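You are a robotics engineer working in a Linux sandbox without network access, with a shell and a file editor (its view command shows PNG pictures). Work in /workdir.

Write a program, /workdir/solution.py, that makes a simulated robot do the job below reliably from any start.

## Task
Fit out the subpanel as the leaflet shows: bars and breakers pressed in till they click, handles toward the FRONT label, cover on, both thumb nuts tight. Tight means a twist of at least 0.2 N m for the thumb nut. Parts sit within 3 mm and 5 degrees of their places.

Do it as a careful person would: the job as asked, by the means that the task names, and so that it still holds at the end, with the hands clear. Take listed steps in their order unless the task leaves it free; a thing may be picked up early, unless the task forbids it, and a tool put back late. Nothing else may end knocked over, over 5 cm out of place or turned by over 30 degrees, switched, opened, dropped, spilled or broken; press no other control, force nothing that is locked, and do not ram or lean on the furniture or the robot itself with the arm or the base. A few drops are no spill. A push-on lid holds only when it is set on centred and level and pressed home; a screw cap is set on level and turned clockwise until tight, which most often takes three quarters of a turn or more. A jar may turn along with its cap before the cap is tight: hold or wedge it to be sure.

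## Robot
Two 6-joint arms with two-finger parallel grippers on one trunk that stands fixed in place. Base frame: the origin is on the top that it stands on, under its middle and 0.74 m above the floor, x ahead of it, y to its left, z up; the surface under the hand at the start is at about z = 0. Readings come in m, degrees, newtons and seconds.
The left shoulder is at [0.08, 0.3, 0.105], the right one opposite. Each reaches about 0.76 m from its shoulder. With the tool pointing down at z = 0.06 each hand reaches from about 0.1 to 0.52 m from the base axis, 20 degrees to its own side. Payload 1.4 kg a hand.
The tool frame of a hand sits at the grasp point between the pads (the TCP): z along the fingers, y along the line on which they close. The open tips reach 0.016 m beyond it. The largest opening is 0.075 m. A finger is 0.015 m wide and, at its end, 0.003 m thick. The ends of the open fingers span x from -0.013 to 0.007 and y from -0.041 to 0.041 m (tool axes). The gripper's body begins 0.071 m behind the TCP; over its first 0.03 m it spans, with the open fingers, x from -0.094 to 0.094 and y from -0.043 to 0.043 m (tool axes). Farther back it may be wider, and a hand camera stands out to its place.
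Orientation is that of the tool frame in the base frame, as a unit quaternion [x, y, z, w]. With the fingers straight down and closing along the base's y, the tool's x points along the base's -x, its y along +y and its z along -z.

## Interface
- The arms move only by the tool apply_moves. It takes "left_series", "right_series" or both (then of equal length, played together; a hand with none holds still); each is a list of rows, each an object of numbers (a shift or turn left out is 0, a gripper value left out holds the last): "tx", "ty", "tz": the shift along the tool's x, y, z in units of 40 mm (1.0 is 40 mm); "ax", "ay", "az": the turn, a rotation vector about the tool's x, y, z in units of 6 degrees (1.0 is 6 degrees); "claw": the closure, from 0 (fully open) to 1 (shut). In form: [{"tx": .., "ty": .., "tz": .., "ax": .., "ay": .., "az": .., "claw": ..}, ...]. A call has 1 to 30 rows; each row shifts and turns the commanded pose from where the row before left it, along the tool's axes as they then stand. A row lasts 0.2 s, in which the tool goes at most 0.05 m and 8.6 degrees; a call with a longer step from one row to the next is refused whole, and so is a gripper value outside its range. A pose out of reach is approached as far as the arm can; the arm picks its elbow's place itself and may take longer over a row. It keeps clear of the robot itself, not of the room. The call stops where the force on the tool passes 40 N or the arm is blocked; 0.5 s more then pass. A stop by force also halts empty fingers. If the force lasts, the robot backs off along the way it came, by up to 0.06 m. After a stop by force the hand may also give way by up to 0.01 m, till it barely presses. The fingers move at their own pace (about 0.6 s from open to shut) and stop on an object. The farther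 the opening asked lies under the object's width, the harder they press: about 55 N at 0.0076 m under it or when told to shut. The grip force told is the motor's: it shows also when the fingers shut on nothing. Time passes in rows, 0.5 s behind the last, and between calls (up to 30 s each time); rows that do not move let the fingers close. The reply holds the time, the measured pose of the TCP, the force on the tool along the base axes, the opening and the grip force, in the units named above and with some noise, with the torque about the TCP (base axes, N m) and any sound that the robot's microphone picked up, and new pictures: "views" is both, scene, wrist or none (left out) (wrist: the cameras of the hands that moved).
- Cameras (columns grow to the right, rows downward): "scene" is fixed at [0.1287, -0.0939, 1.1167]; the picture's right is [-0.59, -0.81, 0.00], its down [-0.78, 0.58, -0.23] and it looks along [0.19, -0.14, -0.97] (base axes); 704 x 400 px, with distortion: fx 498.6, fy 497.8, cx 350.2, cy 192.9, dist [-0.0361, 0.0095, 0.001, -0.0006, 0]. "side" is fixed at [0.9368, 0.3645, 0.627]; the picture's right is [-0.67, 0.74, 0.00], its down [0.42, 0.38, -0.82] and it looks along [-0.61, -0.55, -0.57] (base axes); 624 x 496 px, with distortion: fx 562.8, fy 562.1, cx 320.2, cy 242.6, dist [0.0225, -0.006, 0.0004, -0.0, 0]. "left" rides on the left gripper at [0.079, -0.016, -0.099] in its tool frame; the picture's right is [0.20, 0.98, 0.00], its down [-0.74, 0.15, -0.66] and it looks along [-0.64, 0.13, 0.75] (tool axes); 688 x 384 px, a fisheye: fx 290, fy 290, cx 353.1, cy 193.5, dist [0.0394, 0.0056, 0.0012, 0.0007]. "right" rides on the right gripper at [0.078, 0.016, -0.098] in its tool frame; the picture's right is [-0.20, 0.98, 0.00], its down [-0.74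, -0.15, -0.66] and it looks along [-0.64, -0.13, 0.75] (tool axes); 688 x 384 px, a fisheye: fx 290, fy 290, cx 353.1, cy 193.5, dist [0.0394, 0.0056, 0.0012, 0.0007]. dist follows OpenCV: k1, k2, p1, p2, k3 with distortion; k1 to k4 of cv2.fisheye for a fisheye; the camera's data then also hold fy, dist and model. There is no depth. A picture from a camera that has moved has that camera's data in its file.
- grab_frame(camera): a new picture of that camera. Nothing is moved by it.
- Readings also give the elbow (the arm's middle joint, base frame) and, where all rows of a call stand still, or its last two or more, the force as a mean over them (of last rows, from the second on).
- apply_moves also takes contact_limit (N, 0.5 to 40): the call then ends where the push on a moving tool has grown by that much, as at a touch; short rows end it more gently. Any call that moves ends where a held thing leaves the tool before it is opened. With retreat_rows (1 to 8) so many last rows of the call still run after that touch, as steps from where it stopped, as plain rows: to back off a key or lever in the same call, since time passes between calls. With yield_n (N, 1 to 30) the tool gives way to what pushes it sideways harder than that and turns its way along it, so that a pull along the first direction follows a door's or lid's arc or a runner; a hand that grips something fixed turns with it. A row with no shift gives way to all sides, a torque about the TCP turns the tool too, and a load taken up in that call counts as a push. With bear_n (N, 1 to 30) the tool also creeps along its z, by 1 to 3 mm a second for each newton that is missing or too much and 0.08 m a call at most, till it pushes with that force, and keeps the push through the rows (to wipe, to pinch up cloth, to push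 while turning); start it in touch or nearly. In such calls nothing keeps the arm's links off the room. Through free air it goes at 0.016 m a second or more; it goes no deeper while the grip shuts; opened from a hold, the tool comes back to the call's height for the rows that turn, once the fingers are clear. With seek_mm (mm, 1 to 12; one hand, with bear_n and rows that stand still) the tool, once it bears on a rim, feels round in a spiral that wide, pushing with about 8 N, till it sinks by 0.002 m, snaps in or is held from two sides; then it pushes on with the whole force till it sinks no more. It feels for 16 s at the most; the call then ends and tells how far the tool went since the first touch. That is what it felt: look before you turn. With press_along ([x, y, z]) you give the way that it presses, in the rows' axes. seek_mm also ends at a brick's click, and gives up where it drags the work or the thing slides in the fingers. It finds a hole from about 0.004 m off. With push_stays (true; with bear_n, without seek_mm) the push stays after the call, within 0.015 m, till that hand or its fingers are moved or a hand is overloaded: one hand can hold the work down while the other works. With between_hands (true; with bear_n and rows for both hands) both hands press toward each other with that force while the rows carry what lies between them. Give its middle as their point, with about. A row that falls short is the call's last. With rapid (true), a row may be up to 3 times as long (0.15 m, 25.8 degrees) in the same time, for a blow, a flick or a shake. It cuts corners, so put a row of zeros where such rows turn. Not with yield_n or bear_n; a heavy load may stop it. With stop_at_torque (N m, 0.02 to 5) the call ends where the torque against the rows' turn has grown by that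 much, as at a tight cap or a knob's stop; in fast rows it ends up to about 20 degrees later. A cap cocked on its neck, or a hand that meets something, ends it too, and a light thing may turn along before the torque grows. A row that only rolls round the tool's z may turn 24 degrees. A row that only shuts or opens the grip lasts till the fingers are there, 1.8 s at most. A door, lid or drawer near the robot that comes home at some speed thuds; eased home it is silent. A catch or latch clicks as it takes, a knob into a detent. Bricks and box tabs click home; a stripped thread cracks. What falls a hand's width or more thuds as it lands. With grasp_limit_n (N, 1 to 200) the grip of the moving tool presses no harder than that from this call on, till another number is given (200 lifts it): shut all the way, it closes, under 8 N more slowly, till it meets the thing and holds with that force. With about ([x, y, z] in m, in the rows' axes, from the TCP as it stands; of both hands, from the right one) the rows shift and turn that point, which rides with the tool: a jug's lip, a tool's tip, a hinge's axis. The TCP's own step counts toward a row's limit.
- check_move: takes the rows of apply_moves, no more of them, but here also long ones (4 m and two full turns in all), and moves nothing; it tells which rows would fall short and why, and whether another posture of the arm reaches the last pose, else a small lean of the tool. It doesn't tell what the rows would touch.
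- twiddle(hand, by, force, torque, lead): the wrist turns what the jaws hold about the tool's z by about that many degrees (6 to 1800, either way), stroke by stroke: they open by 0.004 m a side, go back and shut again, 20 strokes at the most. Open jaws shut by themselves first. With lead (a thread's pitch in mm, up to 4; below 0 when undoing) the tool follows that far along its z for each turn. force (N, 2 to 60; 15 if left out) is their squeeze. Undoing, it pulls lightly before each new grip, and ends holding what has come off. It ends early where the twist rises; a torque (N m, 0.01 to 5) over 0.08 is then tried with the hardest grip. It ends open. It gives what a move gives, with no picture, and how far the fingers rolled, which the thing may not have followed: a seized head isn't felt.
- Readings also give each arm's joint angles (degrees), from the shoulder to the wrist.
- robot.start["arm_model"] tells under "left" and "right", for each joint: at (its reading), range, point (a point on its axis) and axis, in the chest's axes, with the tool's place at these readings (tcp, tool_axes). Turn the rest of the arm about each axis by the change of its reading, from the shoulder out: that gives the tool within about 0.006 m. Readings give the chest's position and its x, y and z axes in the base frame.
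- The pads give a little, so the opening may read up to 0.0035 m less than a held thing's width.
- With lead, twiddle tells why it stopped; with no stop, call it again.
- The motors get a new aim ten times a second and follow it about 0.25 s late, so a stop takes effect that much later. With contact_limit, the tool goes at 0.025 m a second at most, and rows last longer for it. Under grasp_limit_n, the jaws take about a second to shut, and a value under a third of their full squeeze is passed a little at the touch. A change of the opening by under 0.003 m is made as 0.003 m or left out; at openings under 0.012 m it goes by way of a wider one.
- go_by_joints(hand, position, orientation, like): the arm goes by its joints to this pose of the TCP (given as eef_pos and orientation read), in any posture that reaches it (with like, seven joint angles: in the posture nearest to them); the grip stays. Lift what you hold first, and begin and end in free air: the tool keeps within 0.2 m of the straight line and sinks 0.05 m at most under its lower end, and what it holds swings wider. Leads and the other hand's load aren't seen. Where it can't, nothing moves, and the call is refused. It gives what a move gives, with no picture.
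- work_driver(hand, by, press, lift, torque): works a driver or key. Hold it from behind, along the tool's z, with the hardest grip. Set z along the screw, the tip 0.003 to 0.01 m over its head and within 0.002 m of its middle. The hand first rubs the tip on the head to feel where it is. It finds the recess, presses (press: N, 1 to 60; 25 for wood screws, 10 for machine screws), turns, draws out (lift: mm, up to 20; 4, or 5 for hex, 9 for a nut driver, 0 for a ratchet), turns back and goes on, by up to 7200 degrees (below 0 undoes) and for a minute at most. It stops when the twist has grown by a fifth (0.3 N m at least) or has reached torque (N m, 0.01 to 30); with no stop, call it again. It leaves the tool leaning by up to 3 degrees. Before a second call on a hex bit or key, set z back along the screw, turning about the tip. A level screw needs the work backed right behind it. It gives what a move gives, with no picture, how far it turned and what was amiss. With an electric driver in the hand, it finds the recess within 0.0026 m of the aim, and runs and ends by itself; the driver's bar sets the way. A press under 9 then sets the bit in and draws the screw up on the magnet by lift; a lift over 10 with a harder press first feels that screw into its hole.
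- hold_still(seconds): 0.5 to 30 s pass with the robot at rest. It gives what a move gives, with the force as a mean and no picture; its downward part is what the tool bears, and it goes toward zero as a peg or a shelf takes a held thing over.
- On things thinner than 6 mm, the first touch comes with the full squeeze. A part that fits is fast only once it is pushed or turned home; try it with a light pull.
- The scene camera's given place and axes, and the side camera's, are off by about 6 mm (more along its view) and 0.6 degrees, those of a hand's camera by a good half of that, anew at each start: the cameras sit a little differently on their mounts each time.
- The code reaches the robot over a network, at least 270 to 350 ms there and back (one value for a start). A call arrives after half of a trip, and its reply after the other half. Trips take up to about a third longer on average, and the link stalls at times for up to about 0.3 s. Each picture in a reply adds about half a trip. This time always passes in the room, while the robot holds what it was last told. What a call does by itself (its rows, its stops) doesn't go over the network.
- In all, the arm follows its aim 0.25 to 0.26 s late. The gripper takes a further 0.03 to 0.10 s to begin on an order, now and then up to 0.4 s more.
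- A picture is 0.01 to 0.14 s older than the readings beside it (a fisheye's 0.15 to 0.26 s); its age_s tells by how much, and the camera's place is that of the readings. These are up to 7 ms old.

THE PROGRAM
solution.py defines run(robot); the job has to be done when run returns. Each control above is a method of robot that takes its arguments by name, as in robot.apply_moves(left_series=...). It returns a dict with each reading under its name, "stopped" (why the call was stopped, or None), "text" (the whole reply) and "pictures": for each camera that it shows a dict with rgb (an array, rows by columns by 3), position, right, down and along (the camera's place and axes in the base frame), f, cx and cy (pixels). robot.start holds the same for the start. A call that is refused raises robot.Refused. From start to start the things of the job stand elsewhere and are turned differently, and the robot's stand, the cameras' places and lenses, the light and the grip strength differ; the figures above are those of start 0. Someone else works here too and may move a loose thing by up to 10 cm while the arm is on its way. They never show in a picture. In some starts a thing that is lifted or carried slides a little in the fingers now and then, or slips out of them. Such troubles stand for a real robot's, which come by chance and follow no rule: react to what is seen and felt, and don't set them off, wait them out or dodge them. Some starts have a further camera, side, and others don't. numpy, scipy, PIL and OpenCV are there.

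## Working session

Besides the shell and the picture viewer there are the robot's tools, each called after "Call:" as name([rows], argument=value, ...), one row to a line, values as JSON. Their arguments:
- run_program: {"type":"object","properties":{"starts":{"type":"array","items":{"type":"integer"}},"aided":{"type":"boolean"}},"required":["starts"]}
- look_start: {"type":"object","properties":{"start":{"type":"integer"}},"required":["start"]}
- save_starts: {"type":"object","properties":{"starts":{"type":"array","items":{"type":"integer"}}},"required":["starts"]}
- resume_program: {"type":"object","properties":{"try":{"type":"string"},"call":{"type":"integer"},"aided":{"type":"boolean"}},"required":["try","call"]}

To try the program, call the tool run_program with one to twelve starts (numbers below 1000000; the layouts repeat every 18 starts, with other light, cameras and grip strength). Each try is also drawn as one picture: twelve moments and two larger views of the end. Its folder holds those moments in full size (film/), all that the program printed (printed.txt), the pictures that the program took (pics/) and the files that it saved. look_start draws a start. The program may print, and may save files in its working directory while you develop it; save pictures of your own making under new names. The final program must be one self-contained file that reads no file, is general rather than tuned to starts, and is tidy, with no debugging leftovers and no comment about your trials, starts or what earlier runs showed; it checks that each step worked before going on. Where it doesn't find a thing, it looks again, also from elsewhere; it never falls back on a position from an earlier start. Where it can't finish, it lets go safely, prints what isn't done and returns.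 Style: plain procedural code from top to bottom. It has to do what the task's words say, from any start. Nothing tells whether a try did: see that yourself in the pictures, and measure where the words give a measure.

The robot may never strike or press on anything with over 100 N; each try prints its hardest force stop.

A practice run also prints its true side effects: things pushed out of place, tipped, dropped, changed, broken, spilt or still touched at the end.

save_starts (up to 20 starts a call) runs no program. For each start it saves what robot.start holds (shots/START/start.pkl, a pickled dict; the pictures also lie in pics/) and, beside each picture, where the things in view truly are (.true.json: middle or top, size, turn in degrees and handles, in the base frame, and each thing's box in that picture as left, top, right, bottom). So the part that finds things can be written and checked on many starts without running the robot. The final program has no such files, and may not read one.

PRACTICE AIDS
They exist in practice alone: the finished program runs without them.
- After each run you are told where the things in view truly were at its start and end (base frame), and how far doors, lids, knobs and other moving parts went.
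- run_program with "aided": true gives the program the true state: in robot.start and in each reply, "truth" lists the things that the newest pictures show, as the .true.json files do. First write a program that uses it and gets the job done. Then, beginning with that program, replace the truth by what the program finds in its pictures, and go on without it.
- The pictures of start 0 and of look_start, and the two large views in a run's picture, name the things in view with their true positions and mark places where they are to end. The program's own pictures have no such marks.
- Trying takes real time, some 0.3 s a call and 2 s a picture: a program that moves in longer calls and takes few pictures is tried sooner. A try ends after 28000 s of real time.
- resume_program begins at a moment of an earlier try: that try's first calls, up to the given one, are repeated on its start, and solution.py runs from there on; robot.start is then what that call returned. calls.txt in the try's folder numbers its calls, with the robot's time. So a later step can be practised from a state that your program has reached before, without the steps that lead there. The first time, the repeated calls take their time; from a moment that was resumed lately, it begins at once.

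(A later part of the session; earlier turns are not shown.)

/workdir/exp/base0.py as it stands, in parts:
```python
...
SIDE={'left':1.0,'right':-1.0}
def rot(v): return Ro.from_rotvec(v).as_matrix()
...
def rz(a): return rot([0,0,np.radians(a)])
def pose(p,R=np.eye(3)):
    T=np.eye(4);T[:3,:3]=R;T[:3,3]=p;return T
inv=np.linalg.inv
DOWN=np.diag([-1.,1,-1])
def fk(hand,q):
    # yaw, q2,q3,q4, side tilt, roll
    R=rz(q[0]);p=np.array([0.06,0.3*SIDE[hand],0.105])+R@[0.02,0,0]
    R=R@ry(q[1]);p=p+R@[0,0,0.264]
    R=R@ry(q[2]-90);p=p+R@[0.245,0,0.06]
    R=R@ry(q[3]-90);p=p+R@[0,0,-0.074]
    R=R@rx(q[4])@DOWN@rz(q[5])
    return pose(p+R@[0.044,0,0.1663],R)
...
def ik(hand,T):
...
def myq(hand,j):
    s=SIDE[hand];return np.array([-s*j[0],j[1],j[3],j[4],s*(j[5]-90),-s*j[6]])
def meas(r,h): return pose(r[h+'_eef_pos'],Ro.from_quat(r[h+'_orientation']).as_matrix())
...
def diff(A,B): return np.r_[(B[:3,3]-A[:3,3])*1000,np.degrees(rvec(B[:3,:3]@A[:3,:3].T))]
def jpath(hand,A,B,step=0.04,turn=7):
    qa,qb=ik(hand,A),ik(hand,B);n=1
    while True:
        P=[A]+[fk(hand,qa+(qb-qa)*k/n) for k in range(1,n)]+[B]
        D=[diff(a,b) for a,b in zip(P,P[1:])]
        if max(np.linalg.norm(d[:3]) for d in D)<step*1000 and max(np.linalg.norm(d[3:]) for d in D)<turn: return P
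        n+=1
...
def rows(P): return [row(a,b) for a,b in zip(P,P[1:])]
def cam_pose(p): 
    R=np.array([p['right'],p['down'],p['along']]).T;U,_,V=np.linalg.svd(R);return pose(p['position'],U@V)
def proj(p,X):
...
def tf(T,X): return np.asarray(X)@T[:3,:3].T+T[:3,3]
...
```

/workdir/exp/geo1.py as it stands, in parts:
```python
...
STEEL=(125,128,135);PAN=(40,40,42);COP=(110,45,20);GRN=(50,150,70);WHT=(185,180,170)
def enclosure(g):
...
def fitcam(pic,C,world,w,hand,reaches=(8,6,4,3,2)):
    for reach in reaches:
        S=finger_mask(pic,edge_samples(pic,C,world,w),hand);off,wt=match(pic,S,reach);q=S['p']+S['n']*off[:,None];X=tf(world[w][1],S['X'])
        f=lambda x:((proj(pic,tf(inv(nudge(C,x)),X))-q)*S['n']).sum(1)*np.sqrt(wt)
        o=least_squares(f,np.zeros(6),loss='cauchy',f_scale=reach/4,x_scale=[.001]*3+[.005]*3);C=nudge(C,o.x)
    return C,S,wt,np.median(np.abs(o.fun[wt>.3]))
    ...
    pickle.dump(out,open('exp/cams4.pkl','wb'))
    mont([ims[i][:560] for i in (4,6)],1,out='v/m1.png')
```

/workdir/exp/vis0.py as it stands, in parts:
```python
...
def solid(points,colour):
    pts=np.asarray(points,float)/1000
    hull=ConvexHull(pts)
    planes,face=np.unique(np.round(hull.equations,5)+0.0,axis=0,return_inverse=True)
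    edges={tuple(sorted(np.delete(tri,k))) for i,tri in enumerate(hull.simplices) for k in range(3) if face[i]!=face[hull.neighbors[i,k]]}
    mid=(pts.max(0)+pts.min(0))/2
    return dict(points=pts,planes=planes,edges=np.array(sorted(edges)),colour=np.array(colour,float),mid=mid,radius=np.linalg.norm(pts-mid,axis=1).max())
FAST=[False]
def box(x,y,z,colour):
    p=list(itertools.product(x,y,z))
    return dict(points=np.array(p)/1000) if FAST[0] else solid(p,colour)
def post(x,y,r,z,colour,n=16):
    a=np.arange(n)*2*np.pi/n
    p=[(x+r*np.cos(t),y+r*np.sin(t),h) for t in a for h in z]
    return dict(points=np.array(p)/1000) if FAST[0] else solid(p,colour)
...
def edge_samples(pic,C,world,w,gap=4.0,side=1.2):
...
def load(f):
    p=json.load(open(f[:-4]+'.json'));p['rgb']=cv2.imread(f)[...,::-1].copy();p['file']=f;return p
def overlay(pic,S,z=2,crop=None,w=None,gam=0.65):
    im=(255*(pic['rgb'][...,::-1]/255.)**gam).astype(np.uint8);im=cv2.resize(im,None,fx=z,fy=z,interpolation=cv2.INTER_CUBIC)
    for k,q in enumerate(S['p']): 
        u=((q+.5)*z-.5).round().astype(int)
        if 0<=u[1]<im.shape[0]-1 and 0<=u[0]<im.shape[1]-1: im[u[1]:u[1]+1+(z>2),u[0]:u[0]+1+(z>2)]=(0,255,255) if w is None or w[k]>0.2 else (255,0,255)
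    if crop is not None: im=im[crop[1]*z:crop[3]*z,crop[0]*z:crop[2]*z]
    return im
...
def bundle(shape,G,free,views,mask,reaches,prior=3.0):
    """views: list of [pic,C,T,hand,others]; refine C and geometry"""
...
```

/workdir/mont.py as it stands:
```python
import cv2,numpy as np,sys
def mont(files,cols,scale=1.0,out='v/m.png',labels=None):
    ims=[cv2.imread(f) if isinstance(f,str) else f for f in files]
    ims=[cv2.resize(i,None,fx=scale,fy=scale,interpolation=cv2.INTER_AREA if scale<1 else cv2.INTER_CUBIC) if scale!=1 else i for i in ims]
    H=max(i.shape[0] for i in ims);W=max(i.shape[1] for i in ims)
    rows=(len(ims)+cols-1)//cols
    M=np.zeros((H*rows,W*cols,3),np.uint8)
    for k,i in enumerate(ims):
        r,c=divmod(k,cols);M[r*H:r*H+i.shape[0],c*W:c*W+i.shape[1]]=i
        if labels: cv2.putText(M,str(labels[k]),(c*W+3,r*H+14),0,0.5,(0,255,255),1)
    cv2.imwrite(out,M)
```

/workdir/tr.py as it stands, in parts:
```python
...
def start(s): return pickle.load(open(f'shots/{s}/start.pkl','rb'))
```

```bash
cd /workdir; cat > exp/arm1.py <<'E'
exec(open('/workdir/exp/geo1.py').read().split("if __name__")[0])
G,V=pickle.load(open('exp/cams4b.pkl','rb'))
L=pickle.load(open('runs/004_start4/log.pkl','rb'))
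h='right'
M=[inv(meas(r,h))@cam_pose(r['pictures'][h]) for r in L]
print(np.array([diff(M[0],m) for m in M]).std(0));Mt=M[0]
Mt=pose(np.mean([m[:3,3] for m in M],0),Ro.from_matrix([m[:3,:3] for m in M]).mean().as_matrix());print(Mt)
V=[(f,C) for f,C in V if 'start4' in f]
Q=[ik(h,cam_pose(load(f))@inv(Mt)) for f,C in V]
for (f,C),q in zip(V,Q):
    qt=ik(h,C@inv(Mt));print(f[-13:],q.round(0),(qt-q).round(2) if qt is not None else None,diff(fk(h,q),C@inv(Mt)).round(1))
def res(x,pr=True):
    B=pose([.25,-.283,0])@pose([x[12]/1000,x[13]/1000,x[15]/1000],rz(x[14]))@pose([-.25,.283,0])
    r=[diff(B@C,fk(h,q+x[:6])@pose(x[6:9]/1000,rot(np.radians(x[9:12])))@Mt)*[1,1,1,3,3,3] for (f,C),q in zip(V,Q)]
    return np.r_[np.ravel(r),x[:6]/3,x[6:9]/2,x[9:12]/.3,x[12:14]/.5,x[14]/.3,x[15]] if pr else np.array(r)
o=least_squares(res,np.zeros(16));print(o.x.round(2));print(res(o.x,0).round(1))
E
python3 exp/arm1.py
```

```text
[0.357  0.482  0.2009 0.0551 0.0465 0.0344]
[[-0.2038 -0.7378 -0.6435  0.0794]
 [ 0.979  -0.1535 -0.134   0.0161]
 [ 0.     -0.6573  0.7536 -0.1   ]
 [ 0.      0.      0.      1.    ]]
004_right.png [ 0.  3. 93. 83.  0.  0.] [ 2.03 -3.05  3.47 -3.8  -2.42  2.48] [ 0.5  3.5 -3.5 -2.3 -3.5 -0.5]
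007_right.png [  0.  -8. 104.  84.   0.   0.] [ 2.43 -3.45  3.3  -3.57 -2.47  2.91] [-0.   3.3 -4.1 -2.3 -3.8 -0.6]
009_right.png [-19.  -6. 106.  79.   0. -18.] [ 0.86 -4.    4.06 -3.81 -2.12  1.37] [-3.1 -1.1 -4.2 -3.2 -2.9 -0.6]
012_right.png [ 23.  -4. 106.  79.   1.  23.] [ 3.42 -2.69  2.88 -4.06 -2.87  4.03] [ 1.   8.4 -5.  -0.8 -4.7 -0.7]
014_right.png [ 26. -13. 113.  80.  -0. -63.] [ 4.46 -4.36  3.91 -3.58 -3.56  4.92] [-5.4  4.4 -1.6 -0.9 -5.3 -0.6]
017_right.png [ 26. -13. 122.  71.  -0. -63.] [ 4.29 -3.75  3.39 -3.25 -3.5   4.77] [-4.2  4.5 -1.2 -1.1 -4.9 -0.6]
019_right.png [ 44.  -2. 112.  70.   0. -46.] [ 4.06 -1.94  2.45 -3.57 -3.36  4.8 ] [-4.3  8.9 -2.2  0.1 -4.6 -0.8]
022_right.png [ 27. -13. 113.  80.  -0. -63.] [ 4.72 -4.02  3.63 -3.43 -3.57  4.98] [-5.2  5.5 -1.4 -1.  -5.1 -0.4]
025_right.png [  4.  -2. 112.  70.  -0.   4.] [ 2.51 -3.16  3.33 -3.87 -2.63  2.89] [ 0.8  4.3 -3.9 -2.1 -4.  -0.5]
027_right.png [-13. -17. 115.  81.  -0.  77.] [-0.65 -5.21  3.96 -4.33 -1.14 -0.27] [-0.8 -5.4 -3.  -2.4 -5.2 -0.4]
030_right.png [-13. -17. 124.  73.  -0.  77.] [-0.11 -3.32  2.68 -3.6  -1.61  0.29] [ 2.6 -5.7 -3.2 -2.5 -3.8 -0.4]
032_right.png [-37.  -7. 118.  70.  -0.  53.] [-1.17 -1.77  2.16 -3.45 -1.44 -0.65] [ -1.6 -10.   -4.8  -3.   -1.5  -0.5]
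035_right.png [-10.   3.  98.  79.   0. -10.] [ 1.37 -3.62  4.14 -4.13 -2.39  2.01] [-1.3  0.7 -3.7 -2.9 -3.2 -0.7]
[ 1.71 -3.9   2.24 -2.9  -2.49  1.61 -3.8   2.95  4.73 -0.08  0.89 -0.03  3.76 -0.18  0.6   1.41]
[[-0.2  0.2  2.2 -0.  -0.8 -0.1]
 [ 1.  -0.5  0.1 -0.   0.2 -0.1]
 [ 3.7  4.6  1.5 -1.5  0.6 -0.1]
 [ 1.9 -5.7  2.2  1.6  1.3  0.5]
 [ 1.4 -0.5 -1.  -0.   0.6 -0.1]
 [ 0.5 -0.5 -1.9  0.5 -0.6 -0. ]
 [ 0.2 -4.   0.7  1.7 -1.   0.7]
 [ 0.6 -1.7 -1.5  0.3  0.  -0.7]
 [ 2.  -1.1  1.7  0.6  0.3 -0.3]
 [ 3.3 -0.  -2.9 -0.2  3.3 -0.4]
 [-1.4 -0.2 -2.5  0.1 -0.8 -0.2]
 [-0.1  5.7 -0.2 -2.4 -2.5  0.1]
 [ 2.1  2.9  3.1 -0.5 -0.   0.4]]
```

```bash
cd /workdir; cat exp/base0.py - > solution.py <<'E'
LOG=[]
def run(robot):
    r=robot.start
    C={h:meas(r,h) for h in SIDE}
    E=[t for t in r['truth'] if t['name'].startswith('subp')][0]['centre']
    body=np.array([(x,y,z) for x in (-.094,.094) for y in (-.05,.05) for z in (-.071,-.1)]+[(0,.04,.016),(0,-.04,.016)])
    def safe(T): 
        P=tf(T,body);return P[:,2].min()>0.085 and P[:,0].max()<0.55 and P[:,1].max()<0.36 and np.hypot(P[:,0]+.02,P[:,1]).min()>.1
    def go(h,B,look=True):
        nonlocal r
        P=jpath(h,C[h],B);rr=rows(P)
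        while len(rr)>28: robot.apply_moves(**{h+'_series':rr[:20]});rr=rr[20:]
        r=robot.apply_moves(**{h+'_series':rr+[dict(tx=0)]*2},views='wrist' if look else 'none')
        C[h]=B
        if look: LOG.append((h,r,B))
    rng=np.random.default_rng(1)
    for h in (['right','left'] if E[1]>-.15 else ['right']):
        M=inv(meas(r,h))@cam_pose(robot.start['pictures'][h]);home=C[h]
        poses=[]
        while len(poses)<(26 if E[1]>-.15 else 44):
            B=pose([E[0]+rng.uniform(-.1,.15),E[1]+rng.uniform(-.22,.22),rng.uniform(.09,.17)],rot(np.r_[rng.normal(0,.35,2),0])@rz(rng.uniform(-150,150))@DOWN)
            q=ik(h,B)
            if q is None or not safe(B) or abs(q[5])>112 or q[3]>84 or q[2]<30: continue
            K=B@M;X=tf(inv(K),[E[0],E[1],.02]);u=proj(robot.start['pictures'][h],X)
            if not(150<u[0]<550 and 30<u[1]<190) or np.linalg.norm(X)>.27: continue
            poses.append((q,B))
        poses.sort(key=lambda a:a[0][5])
        for k,(q,B) in enumerate(poses):
            if not all(safe(T) for T in jpath(h,C[h],B)[1:]): continue
            go(h,B)
            if k%6==3:
                for s in (1,-1):
                    q2=q+s*np.array([4,-3,-3,0,4,4.]);B2=fk(h,q2)
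                    if ik(h,B2) is not None and tf(B2,body)[:,2].min()>.072: go(h,B2,False);go(h,B)
        go(h,pose([.28,.3*SIDE[h],.16],DOWN),False)
    pickle.dump(LOG,open('log.pkl','wb'))
E
```

```text
(no output)
```

Call:
run_program(starts=[10,14,13], aided=true)

```text
start 10: the program ran to its end; ended at 149 s after 67 calls; force stops 0; side effects: none; picture: runs/006_start10/film.png
truly, at the start (base frame, m): subpanel enclosure middle [0.295, -0.29, 0.033], turned -90.0 degrees; panel cover middle [0.487, -0.317, 0.01], turned -89.0 degrees; brass ground bar middle [0.471, -0.088, 0.008], turned -99.0 degrees; silver neutral bar middle [0.442, -0.559, 0.008], turned -97.0 degrees; green double breaker middle [0.365, -0.542, 0.033], turned -67.0 degrees; red twenty amp breaker middle [0.202, -0.071, 0.033], turned -91.0 degrees; red twenty amp breaker middle [0.251, -0.506, 0.033], turned -82.0 degrees; blue fifteen amp breaker middle [0.265, -0.025, 0.033], turned -90.0 degrees; yellow twenty five amp breaker middle [0.369, -0.081, 0.012], turned 91.0 degrees; blue fifteen amp breaker middle [0.153, -0.561, 0.033], turned -69.0 degrees; blue fifteen amp breaker middle [0.187, 0.095, 0.012], turned -55.0 degrees; red twenty amp breaker middle [0.388, -0.019, 0.033], turned -84.0 degrees; yellow twenty five amp breaker middle [0.198, -0.617, 0.033], turned -89.0 degrees; red twenty amp breaker middle [0.375, 0.066, 0.033], turned -84.0 degrees; blue fifteen amp breaker middle [0.332, -0.625, 0.033], turned -71.0 degrees; thumb nut middle [0.556, -0.092, 0.008], turned -113.0 degrees
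truly, at the end (base frame, m): subpanel enclosure middle [0.295, -0.29, 0.033], turned -90.0 degrees; panel cover middle [0.487, -0.317, 0.01], turned -89.0 degrees; brass ground bar middle [0.471, -0.088, 0.008], turned -99.0 degrees; silver neutral bar middle [0.442, -0.559, 0.008], turned -97.0 degrees; green double breaker middle [0.365, -0.542, 0.033], turned -67.0 degrees; red twenty amp breaker middle [0.202, -0.071, 0.033], turned -91.0 degrees; red twenty amp breaker middle [0.251, -0.506, 0.033], turned -82.0 degrees; blue fifteen amp breaker middle [0.265, -0.025, 0.033], turned -90.0 degrees; yellow twenty five amp breaker middle [0.369, -0.081, 0.012], turned 91.0 degrees; blue fifteen amp breaker middle [0.153, -0.561, 0.033], turned -69.0 degrees; blue fifteen amp breaker middle [0.187, 0.095, 0.012], turned -55.0 degrees; red twenty amp breaker middle [0.388, -0.019, 0.033], turned -84.0 degrees; yellow twenty five amp breaker middle [0.198, -0.617, 0.033], turned -89.0 degrees; red twenty amp breaker middle [0.375, 0.066, 0.033], turned -84.0 degrees; blue fifteen amp breaker middle [0.332, -0.625, 0.033], turned -71.0 degrees; thumb nut middle [0.556, -0.092, 0.008], turned -113.0 degrees

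start 14: the program ran to its end; ended at 188 s after 81 calls; force stops 0; side effects: none; picture: runs/006_start14/film.png
truly, at the start (base frame, m): subpanel enclosure middle [0.294, -0.029, 0.033], turned -90.0 degrees; panel cover middle [0.487, -0.045, 0.01], turned -90.0 degrees; brass ground bar middle [0.469, 0.225, 0.008], turned -88.0 degrees; silver neutral bar middle [0.492, -0.31, 0.008], turned -75.0 degrees; green double breaker middle [0.381, -0.261, 0.033], turned -92.0 degrees; red twenty amp breaker middle [0.144, 0.049, 0.033], turned -101.0 degrees; red twenty amp breaker middle [0.245, -0.243, 0.033], turned -71.0 degrees; blue fifteen amp breaker middle [0.151, 0.137, 0.033], turned -86.0 degrees; yellow twenty five amp breaker middle [0.336, 0.173, 0.033], turned -92.0 degrees; blue fifteen amp breaker middle [0.261, -0.297, 0.033], turned -87.0 degrees; blue fifteen amp breaker middle [0.242, 0.242, 0.033], turned -58.0 degrees; red twenty amp breaker middle [0.406, 0.23, 0.033], turned -85.0 degrees; yellow twenty five amp breaker middle [0.178, -0.372, 0.012], turned 153.0 degrees; red twenty amp breaker middle [0.294, 0.331, 0.033], turned -70.0 degrees; blue fifteen amp breaker middle [0.387, -0.369, 0.012], turned -70.0 degrees; thumb nut middle [0.396, 0.285, 0.008], turned -93.0 degrees
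truly, at the end (base frame, m): subpanel enclosure middle [0.294, -0.029, 0.033], turned -90.0 degrees; panel cover middle [0.487, -0.045, 0.01], turned -90.0 degrees; brass ground bar middle [0.469, 0.225, 0.008], turned -88.0 degrees; silver neutral bar middle [0.492, -0.31, 0.008], turned -75.0 degrees; green double breaker middle [0.381, -0.261, 0.033], turned -92.0 degrees; red twenty amp breaker middle [0.144, 0.049, 0.033], turned -101.0 degrees; red twenty amp breaker middle [0.245, -0.243, 0.033], turned -71.0 degrees; blue fifteen amp breaker middle [0.151, 0.137, 0.033], turned -86.0 degrees; yellow twenty five amp breaker middle [0.336, 0.173, 0.033], turned -92.0 degrees; blue fifteen amp breaker middle [0.261, -0.297, 0.033], turned -87.0 degrees; blue fifteen amp breaker middle [0.242, 0.242, 0.033], turned -58.0 degrees; red twenty amp breaker middle [0.406, 0.23, 0.033], turned -85.0 degrees; yellow twenty five amp breaker middle [0.178, -0.372, 0.012], turned 153.0 degrees; red twenty amp breaker middle [0.294, 0.331, 0.033], turned -70.0 degrees; blue fifteen amp breaker middle [0.387, -0.369, 0.012], turned -70.0 degrees; thumb nut middle [0.396, 0.285, 0.008], turned -93.0 degrees

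start 13: the program ran to its end; ended at 181 s after 78 calls; force stops 0; side effects: none; picture: runs/006_start13/film.png
truly, at the start (base frame, m): subpanel enclosure middle [0.253, -0.051, 0.033], turned -87.0 degrees; panel cover middle [0.45, -0.037, 0.01], turned -89.0 degrees; brass ground bar middle [0.457, 0.27, 0.008], turned -108.0 degrees; silver neutral bar middle [0.465, -0.312, 0.008], turned -95.0 degrees; green double breaker middle [0.395, -0.278, 0.033], turned -93.0 degrees; red twenty amp breaker middle [0.249, 0.175, 0.033], turned -107.0 degrees; red twenty amp breaker middle [0.267, -0.255, 0.033], turned -94.0 degrees; blue fifteen amp breaker middle [0.158, 0.183, 0.033], turned -124.0 degrees; yellow twenty five amp breaker middle [0.367, 0.176, 0.033], turned -89.0 degrees; blue fifteen amp breaker middle [0.235, -0.308, 0.033], turned -109.0 degrees; blue fifteen amp breaker middle [0.275, 0.27, 0.033], turned -102.0 degrees; red twenty amp breaker middle [0.379, 0.236, 0.033], turned -86.0 degrees; yellow twenty five amp breaker middle [0.284, -0.376, 0.033], turned -95.0 degrees; red twenty amp breaker middle [0.292, 0.336, 0.033], turned -60.0 degrees; blue fifteen amp breaker middle [0.387, -0.37, 0.033], turned -60.0 degrees; thumb nut middle [0.45, 0.189, 0.008], turned -107.0 degrees
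truly, at the end (base frame, m): subpanel enclosure middle [0.253, -0.051, 0.033], turned -87.0 degrees; panel cover middle [0.45, -0.037, 0.01], turned -89.0 degrees; brass ground bar middle [0.457, 0.27, 0.008], turned -108.0 degrees; silver neutral bar middle [0.465, -0.312, 0.008], turned -95.0 degrees; green double breaker middle [0.395, -0.278, 0.033], turned -93.0 degrees; red twenty amp breaker middle [0.249, 0.175, 0.033], turned -107.0 degrees; red twenty amp breaker middle [0.267, -0.255, 0.033], turned -94.0 degrees; blue fifteen amp breaker middle [0.158, 0.183, 0.033], turned -124.0 degrees; yellow twenty five amp breaker middle [0.367, 0.176, 0.033], turned -89.0 degrees; blue fifteen amp breaker middle [0.235, -0.308, 0.033], turned -109.0 degrees; blue fifteen amp breaker middle [0.275, 0.27, 0.033], turned -102.0 degrees; red twenty amp breaker middle [0.379, 0.236, 0.033], turned -86.0 degrees; yellow twenty five amp breaker middle [0.284, -0.376, 0.033], turned -95.0 degrees; red twenty amp breaker middle [0.292, 0.336, 0.033], turned -60.0 degrees; blue fifteen amp breaker middle [0.387, -0.37, 0.033], turned -60.0 degrees; thumb nut middle [0.45, 0.189, 0.008], turned -107.0 degrees
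```

```bash
cd /workdir; ls -l --time-style=full-iso runs/*/solution.py runs/*/log.pkl | tail -8; df -h /workdir | tail -1
```

```text
-rw-r--r-- 1 agent agent 31648784 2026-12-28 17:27:12.241921326 +0000 runs/005_start0/log.pkl
-rw-r--r-- 1 agent agent     5567 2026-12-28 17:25:39.606290743 +0000 runs/005_start0/solution.py
-rw-r--r-- 1 agent agent 43072934 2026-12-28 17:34:35.617937531 +0000 runs/006_start10/log.pkl
-rw-r--r-- 1 agent agent     5831 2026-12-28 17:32:50.713101167 +0000 runs/006_start10/solution.py
-rw-r--r-- 1 agent agent 49454234 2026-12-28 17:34:56.549938296 +0000 runs/006_start13/log.pkl
-rw-r--r-- 1 agent agent     5831 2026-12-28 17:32:49.967515531 +0000 runs/006_start13/solution.py
-rw-r--r-- 1 agent agent 51847160 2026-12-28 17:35:02.009938496 +0000 runs/006_start14/log.pkl
-rw-r--r-- 1 agent agent     5831 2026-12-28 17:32:50.232231985 +0000 runs/006_start14/solution.py
/dev/vda        252G  1.8G   80G   3% /
```

```bash
cd /workdir; cat >> exp/vis0.py <<'E'
def slopes(pic,blur):
    key=('slope',blur)
    if key not in pic:
        img=cv2.GaussianBlur(pic['rgb'].astype(np.float32),(0,0),blur);level=img.mean(2,keepdims=True)+25
        pic[key]=(np.concatenate([cv2.Sobel(img,-1,1,0)/level,cv2.Sobel(img,-1,0,1)/level],2)*(blur*2.5/8)).reshape(-1,6)
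    return pic[key]
def search(pic,S,J,count=2500,n=250,blurs=(3,2,1.3),seed=0):
    """J: N x 2 x P pixel shift per unit-variance parameter"""
    rng=np.random.default_rng(seed);H,W=pic['rgb'].shape[:2]
    mag=np.linalg.norm(S['c'],axis=1);i=np.nonzero(mag>45)[0]
    if len(i)>n: i=rng.choice(i,n,replace=False)
    c=S['c'][i]/mag[i,None];k=np.concatenate([c*S['n'][i,:1],c*S['n'][i,1:]],1).astype(np.float32);p=S['p'][i];J=J[i];P=J.shape[2]
    Jn=(J*S['n'][i,:,None]).sum(1);A=Jn.T@Jn/len(i)
    x=rng.normal(size=(count,P));x[0]=0
    for step,blur in enumerate([b for b in blurs for _ in (0,1)]):
        q=np.rint(p+(x@J.reshape(-1,P).T).reshape(len(x),-1,2)).astype(int)
        g=slopes(pic,blur)[np.clip(q[...,1],0,H-1)*W+np.clip(q[...,0],0,W-1)]
        sc=np.clip(np.einsum('knc,nc->kn',g,k),-.1,.45).mean(1)-0.002*(x*x).sum(1)
        top=np.argsort(-sc)[:max(30-5*step,5)];best=x[top[0]]
        Lc=np.linalg.cholesky(inv(np.eye(P)*3+A/(blur*.9)**2*P/2))
        x=np.concatenate([x[top],np.repeat(x[top],500//len(top),0)+rng.normal(size=(500//len(top)*len(top),P))@Lc.T])
    return best,sc.max()
def fit6(pic,C0,world,w,hand,tcp,sig=(.005,.005,.005,.05,.05,.015),mask=None):
    sig=np.array(sig)
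    f=lambda x:pose(tcp+x[:3]*sig[:3],rot(x[3:]*sig[3:]))@pose(-tcp)@C0
    S=mask(pic,edge_samples(pic,C0,world,w),hand);X=tf(world[w][1],S['X'])
    J=np.stack([(proj(pic,tf(inv(f(e*.01)),X))-S['p'])/.01 for e in np.eye(6)],2)
    x,sc=search(pic,S,J);return f(x),sc
E
cat > exp/geo4.py <<'E'
exec(open('/workdir/exp/geo1.py').read().split("if __name__")[0])
G,V=pickle.load(open('exp/cams4b.pkl','rb'));G.update(fl=2,pz=12.5,ry=37.3,rw=2.5,rh=23.5,px=157,bt=1.1,bh=22)
sol=enclosure(G);out=[]
for s,E in ((10,pose([.295,-.29,0],rz(-90))),(14,pose([.294,-.029,0],rz(-90))),(13,pose([.253,-.051,0],rz(-87)))):
    L=pickle.load(open(f'runs/006_start{s}/log.pkl','rb'));world=[(sol,E)]
    for h in SIDE:
        R=[(r,B) for hh,r,B in L if hh==h]
        if not R: continue
        M=[inv(meas(r,h))@cam_pose(r['pictures'][h]) for r,B in R]
        Mt=pose(np.mean([m[:3,3] for m in M],0),Ro.from_matrix([m[:3,:3] for m in M]).mean().as_matrix())
        Q=[ik(h,cam_pose(r['pictures'][h])@inv(Mt)) for r,B in R]
        Q=[q if q is not None else myq(h,r[h+'_joint angles']) for q,(r,B) in zip(Q,R)]
        model=lambda x,q:pose([0,0,0])@fk(h,q+x[:6])@pose(x[6:9]/1000,rot(np.radians(x[9:12])))@Mt
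        x=np.zeros(12)
        for rnd in range(2):
            Cs=[];W=[]
            for (r,B),q in zip(R,Q):
                pic=dict(r['pictures'][h]);C,sc=fit6(pic,model(x,q),world,0,h,meas(r,h)[:3,3],mask=finger_mask,**({} if rnd==0 else dict(sig=(.003,.003,.003,.015,.015,.01))))
                C,S,wt,e=fitcam(pic,C,world,0,h,(3,2) if rnd==0 else (3,2,2));Cs.append(C);W.append((sc,e))
            res=lambda x:np.r_[np.ravel([diff(C,model(x,q))*[1,1,1,3,3,3] for C,q in zip(Cs,Q)]),x[:6]/3,x[6:9]/2,x[9:12]/.3]
            o=least_squares(res,x,loss='soft_l1');x=o.x
        print(s,h,x.round(1),np.abs(o.fun[:-12]).reshape(-1,6).mean(0).round(1),np.round(W,2).T.min(1),np.round(W,2).T.max(1))
        for (r,B),q,C in zip(R,Q,Cs): out.append(dict(s=s,h=h,q=q,C=C,E=E,Mt=Mt,pic=r['pictures'][h],B=B,r={k:v for k,v in r.items() if k!='pictures'}))
pickle.dump(out,open('exp/cal.pkl','wb'))
E
time python3 exp/geo4.py
```

```text
10 right [-0.5 -2.9  3.5 -3.8 -0.1  4.1 -4.9  1.4 -4.5 -0.2 -0.1  0. ] [1.8 1.9 3.1 0.7 0.9 0.5] [0.15 0.23] [0.28 0.57]
14 left [  0.1  -1.    2.3  -2.1  -1.   -1.6   5.1  -1.9 -11.9  -0.6  -0.3   0. ] [1.9 0.9 1.1 0.9 1.8 0.5] [0.16 0.27] [0.26 0.52]
14 right [ 0.9  1.  -1.3  1.4 -3.7  2.3  1.7  3.   2.2 -0.5  0.  -0. ] [1.4 1.2 1.7 0.9 1.  0.5] [0.16 0.26] [0.27 0.56]
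13 left [-2.8 -1.6  3.  -5.3  2.1 -1.6 -1.6  1.   0.6  0.   0.  -0. ] [2.2 2.9 1.6 1.9 1.6 0.9] [0.15 0.22] [0.22 0.51]
13 right [ 2.3 -1.4  1.8 -2.8 -2.8  2.2  1.5  0.1 -7.6 -0.2 -0.1  0. ] [2.1 1.6 1.4 1.3 1.4 0.6] [0.14 0.27] [0.24 0.52]
real	1m6.259s
user	2m4.214s
sys	0m0.559s
```

```bash
cd /workdir; export OMP_NUM_THREADS=1 OPENBLAS_NUM_THREADS=1; cat > exp/geo5.py <<'E'
exec(open('/workdir/exp/geo1.py').read().split("if __name__")[0])
G,V=pickle.load(open('exp/cams4b.pkl','rb'));G.update(fl=2,pz=12.5,ry=37.3,rw=2.5,rh=23.5,px=157,bt=1.1,bh=22)
D=pickle.load(open('exp/cal.pkl','rb'))
views=[[d['pic'],d['C'],d['E'],d['h'],[]] for d in D]
G,DD=bundle(enclosure,G,[k for k in G if k not in('pitch','wh','rw')],views,finger_mask,(2,2,2))
for d,v in zip(D,views): d['C']=v[1];d['pic'].pop('soft')
pickle.dump(D,open('exp/cal2.pkl','wb'));pickle.dump(G,open('exp/G.pkl','wb'))
def section(axis,us,ts,zs,sc=8):
    acc=0
    u,z=np.meshgrid(us,zs)
    for d in D:
        pic=d['pic'];M=inv(d['C'])@d['E'];g=np.log(pic['rgb'].mean(2).astype(np.float32)+20);v=0;n=0
        poly=np.array([(150,384),(150,330),(252,170),(285,165),(305,305),(440,305),(418,140),(440,138),(565,270),(565,384)],np.int32)
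        if d['h']=='left': poly[:,0]=706-poly[:,0]
        m=np.ones(g.shape,np.float32);cv2.fillPoly(m,[poly],0);yy,xx=np.mgrid[:384,:688];m[np.hypot(xx-353,yy-193)>335]=0
        for t in ts:
            X=np.stack([u*0+t,u,z] if axis==0 else [u,u*0+t,z],-1)/1000;p=proj(pic,tf(M,X)).astype(np.float32);w=cv2.remap(m,p[...,0],p[...,1],1)>.99
            a=cv2.remap(g,p[...,0],p[...,1],cv2.INTER_CUBIC);w=cv2.erode(w.astype(np.uint8),np.ones((3,3)))
            v=v+np.gradient(a,axis=1)*w;n=n+w
        acc=acc+np.minimum(np.abs(v/(n+2)),.06)**1.5
    a=acc/np.percentile(acc,99.7);im=cv2.cvtColor((255*np.clip(a,0,1)).astype(np.uint8),cv2.COLOR_GRAY2BGR);im=cv2.resize(im,None,fx=2,fy=2)
    for t in range(-200,200,10):
        x=int((t-us[0])/(us[1]-us[0])*2);cv2.line(im,(x,0),(x,6),(0,255,255));cv2.putText(im,str(t),(x-8,16),0,.35,(0,255,255))
    for t in range(0,70,10):
        y=int((t-zs[0])/(zs[1]-zs[0])*2);cv2.line(im,(0,y),(im.shape[1],y),(120,60,0));cv2.putText(im,str(t),(0,y),0,.35,(0,255,255))
    return im
a=section(0,np.arange(-92,92,.25),np.r_[np.arange(-135,-85,10),np.arange(85,140,10)],np.arange(62,-6,-.25))
cv2.imwrite('v/m1.png',a)
E
time python3 exp/geo5.py
```

```text
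{'wh': 54, 'wt': 2.76, 'fl': -0.17, 'pz': 13.09, 'ry': 36.82, 'rw': 2.5, 'rh': 24.18, 'px': 156.52, 'pitch': 25.4, 'bl': 9.08, 'bt': 1.18, 'bh': 22.61, 'kx': 72.7, 'kc': 30.08, 'ky': 62.06, 'kw': 8.73, 'kl': 8.38, 'kh': 37.11, 'kd': 4.26, 'ki': 5.27, 'ke': 4.37, 'sx': 150.28, 'sy': 64.05, 'sr': 7.42, 'sh': 54.42, 'tr': 3.28, 'st': 66.99} [0.39 0.42 0.36 0.36 0.37 0.38 0.36 0.39 0.35 0.35 0.41 0.39 0.34 0.57 0.29 0.3  0.28 0.42 0.41 0.26 0.28 0.36 0.26 0.25 0.25 0.31 0.28 0.31 0.34 0.27 0.4  0.32 0.31
 0.33 0.32 0.33 0.37 0.34 0.33 0.51 0.32 0.32 0.35 0.35 0.35 0.36 0.41 0.32 0.34 0.37 0.37 0.32 0.31 0.27 0.32 0.38 0.38 0.33 0.35 0.32 0.33 0.36 0.37 0.48 0.31 0.36
 0.4  0.4  0.28 0.36 0.37 0.49 0.31 0.28 0.29 0.38 0.43 0.41 0.36 0.35 0.4  0.4  0.41 0.46 0.35 0.43 0.42 0.38 0.44 0.37 0.37 0.52 0.44 0.35 0.37 0.39 0.44 0.47 0.62
 0.34 0.33 0.35 0.25 0.46 0.36 0.34 0.37 0.32 0.68 0.38 0.29 0.38 0.32 0.32 0.31 0.35 0.33 0.36 0.32 0.3  0.42 0.41 0.42 0.38 0.38 0.45 0.37 0.41 0.41 0.42 0.43 0.42
 0.38 0.37 0.49 0.51 0.4  0.4  0.45 0.38 0.37 0.39 0.36 0.54 0.58 0.43 0.46 0.39 0.45 0.44 0.42 0.44 0.42 0.57 0.38 0.41 0.42 0.45 0.43 0.44 0.46 0.36 0.37 0.29 0.34
 0.4  0.4  0.37 0.39 0.35 0.37 0.34 0.4  0.39 0.36 0.39 0.36 0.37 0.34 0.35 0.36]
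real	0m59.482s
user	1m0.263s
sys	0m2.004s
```

View /workdir/v/m1.png

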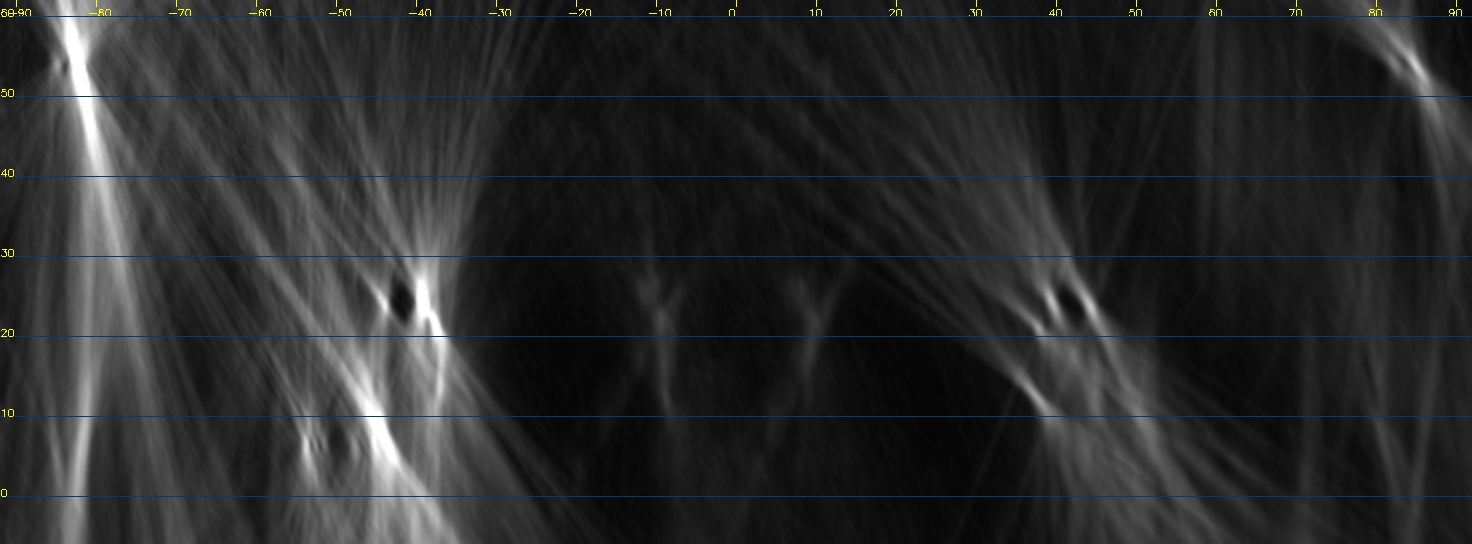

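```bash
cd /workdir; export OMP_NUM_THREADS=1 OPENBLAS_NUM_THREADS=1; cat > exp/enc.py <<'E'
exec(open('/workdir/exp/geo1.py').read().split("if __name__")[0])
def hull(p,colour): return dict(points=np.array(p)/1000) if FAST[0] else solid(p,colour)
def enclosure(g):
    g=type('g',(),g);s=[]
    for a in (-1,1):
        s.append(box((-g.ox,g.ox),(a*g.oy,a*(g.oy-g.wt)),(0,g.wh),STEEL));s.append(box((a*g.ox,a*(g.ox-g.wt)),(-g.oy,g.oy),(0,g.wh),STEEL))
        s.append(hull([(x,a*y,z) for x in (-g.px,g.px) for y,z in ((g.ry,g.fl),(g.ry,g.rc),(g.rt,g.rh),(g.ro,g.rh),(g.ro,g.fl))],PAN))
        s.append(post(a*g.sx,a*g.sy,g.sr,(g.fl,g.sh),STEEL));s.append(post(a*g.sx,a*g.sy,g.tr,(g.sh,g.st),(190,190,190)))
        col=WHT if a>0 else GRN
        for b in (-1,1):
            x=a*g.kc+b*g.kx/2;y=a*g.ky
            s.append(box((x-g.kl,x+g.kl),(y-g.kw,y+g.kw),(g.fl,g.kh-g.kd),col))
            s.append(box((x+b*(g.kl-g.ke),x+b*g.kl),(y-g.kw,y+g.kw),(g.kh-g.kd,g.kh),col))
            for c in (-1,1): s.append(box((x-g.kl,x+g.kl),(y+c*g.ki,y+c*g.kw),(g.kh-g.kd,g.kh),col))
    s.append(box((-167,167),(-84,84),(0,g.fl),(100,100,102)))
    s.append(box((-g.nx,g.nx),(-g.n0,-g.n1),(g.fl,g.fl+.2),(150,145,138)))
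    s.append(box((-g.pp,g.pp),(-g.ry,g.ry),(g.fl,g.pz),PAN))
    for k in range(12):
        x=(k-5.5)*g.pitch;s.append(box((x-g.bt,x+g.bt),(-g.bl,g.bl),(g.pz,g.bh),COP))
    return s
E
cat > exp/geo6.py <<'E'
exec(open('/workdir/exp/enc.py').read())
G=pickle.load(open('exp/G.pkl','rb'));G.pop('rw');G.update(fl=6,pz=12,ry=37.5,rc=21,rt=39.5,ro=43.5,rh=24,px=156,pp=156,nx=152,n0=47.5,n1=53.5,ox=168,oy=85,kd=7,ke=4)
D=pickle.load(open('exp/cal2.pkl','rb'))
views=[[d['pic'],d['C'],d['E'],d['h'],[]] for d in D]
import builtins
G,DD=bundle(enclosure,G,[k for k in G if k not in('pitch','wh')],views,finger_mask,(3,2,2,2))
for d,v in zip(D,views): d['C']=v[1];d['pic'].pop('soft')
pickle.dump(D,open('exp/cal3.pkl','wb'));pickle.dump(G,open('exp/G3.pkl','wb'))
# closest views of pockets
ims=[]
for X in ([-66.4,-62,35],[6.3,-62,35],[66.4,62,35],[150,64,58]):
    c=[]
    for d,dd in zip(D,DD):
        x=tf(inv(d['C'])@d['E'],np.array(X)/1000);u=proj(d['pic'],x)
        if 80<u[0]<600 and 30<u[1]<140: c.append((np.linalg.norm(x),u,d,dd))
    c.sort(key=lambda a:a[0])
    for _,u,d,dd in c[:2]:
        u=u.astype(int);ims.append(overlay(d['pic'],dd[0],6,crop=(u[0]-30,u[1]-30,u[0]+30,u[1]+30),w=dd[2]))
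mont(ims,4,out='v/m1.png')
E
time python3 exp/geo6.py | cut -c1-700 | head -2
```

```text
{'wh': 54, 'wt': 2.84, 'fl': 6.86, 'pz': 12.33, 'ry': 37.5, 'rh': 24.02, 'px': 157.78, 'pitch': 25.4, 'bl': 9.01, 'bt': 1.09, 'bh': 22.62, 'kx': 72.57, 'kc': 30.06, 'ky': 61.95, 'kw': 8.7, 'kl': 8.44, 'kh': 37.09, 'kd': 4.37, 'ki': 5.32, 'ke': 4.42, 'sx': 150.2, 'sy': 63.89, 'sr': 7.42, 'sh': 54.46, 'tr': 3.28, 'st': 67.1, 'rc': 19.25, 'rt': 39.45, 'ro': 44.04, 'pp': 156.94, 'nx': 152.19, 'n0': 45.05, 'n1': 53.72, 'ox': 168.05, 'oy': 84.85} [0.27 0.3  0.29 0.32 0.32 0.24 0.23 0.26 0.3  0.28 0.31 0.3  0.31 0.26 0.21 0.26 0.3  0.24 0.26 0.21 0.21 0.27 0.29 0.21 0.21 0.24 0.22 0.25 0.25 0.23 0.19 0.24 0.22
 0.24 0.21 0.22 0.25 0.21 0.24 0.25 0.29 0.3  0.29 0.23 0.22 0.25 0.28 0.26 0.3  0.32 0.27 0.23 0.26 0.25 0.28 0.25 0.32 0.32 0.33 0.32 0.3  0.27 0.25 0.35 0.3  0.29
real	1m12.105s
user	1m9.932s
sys	0m1.421s
```

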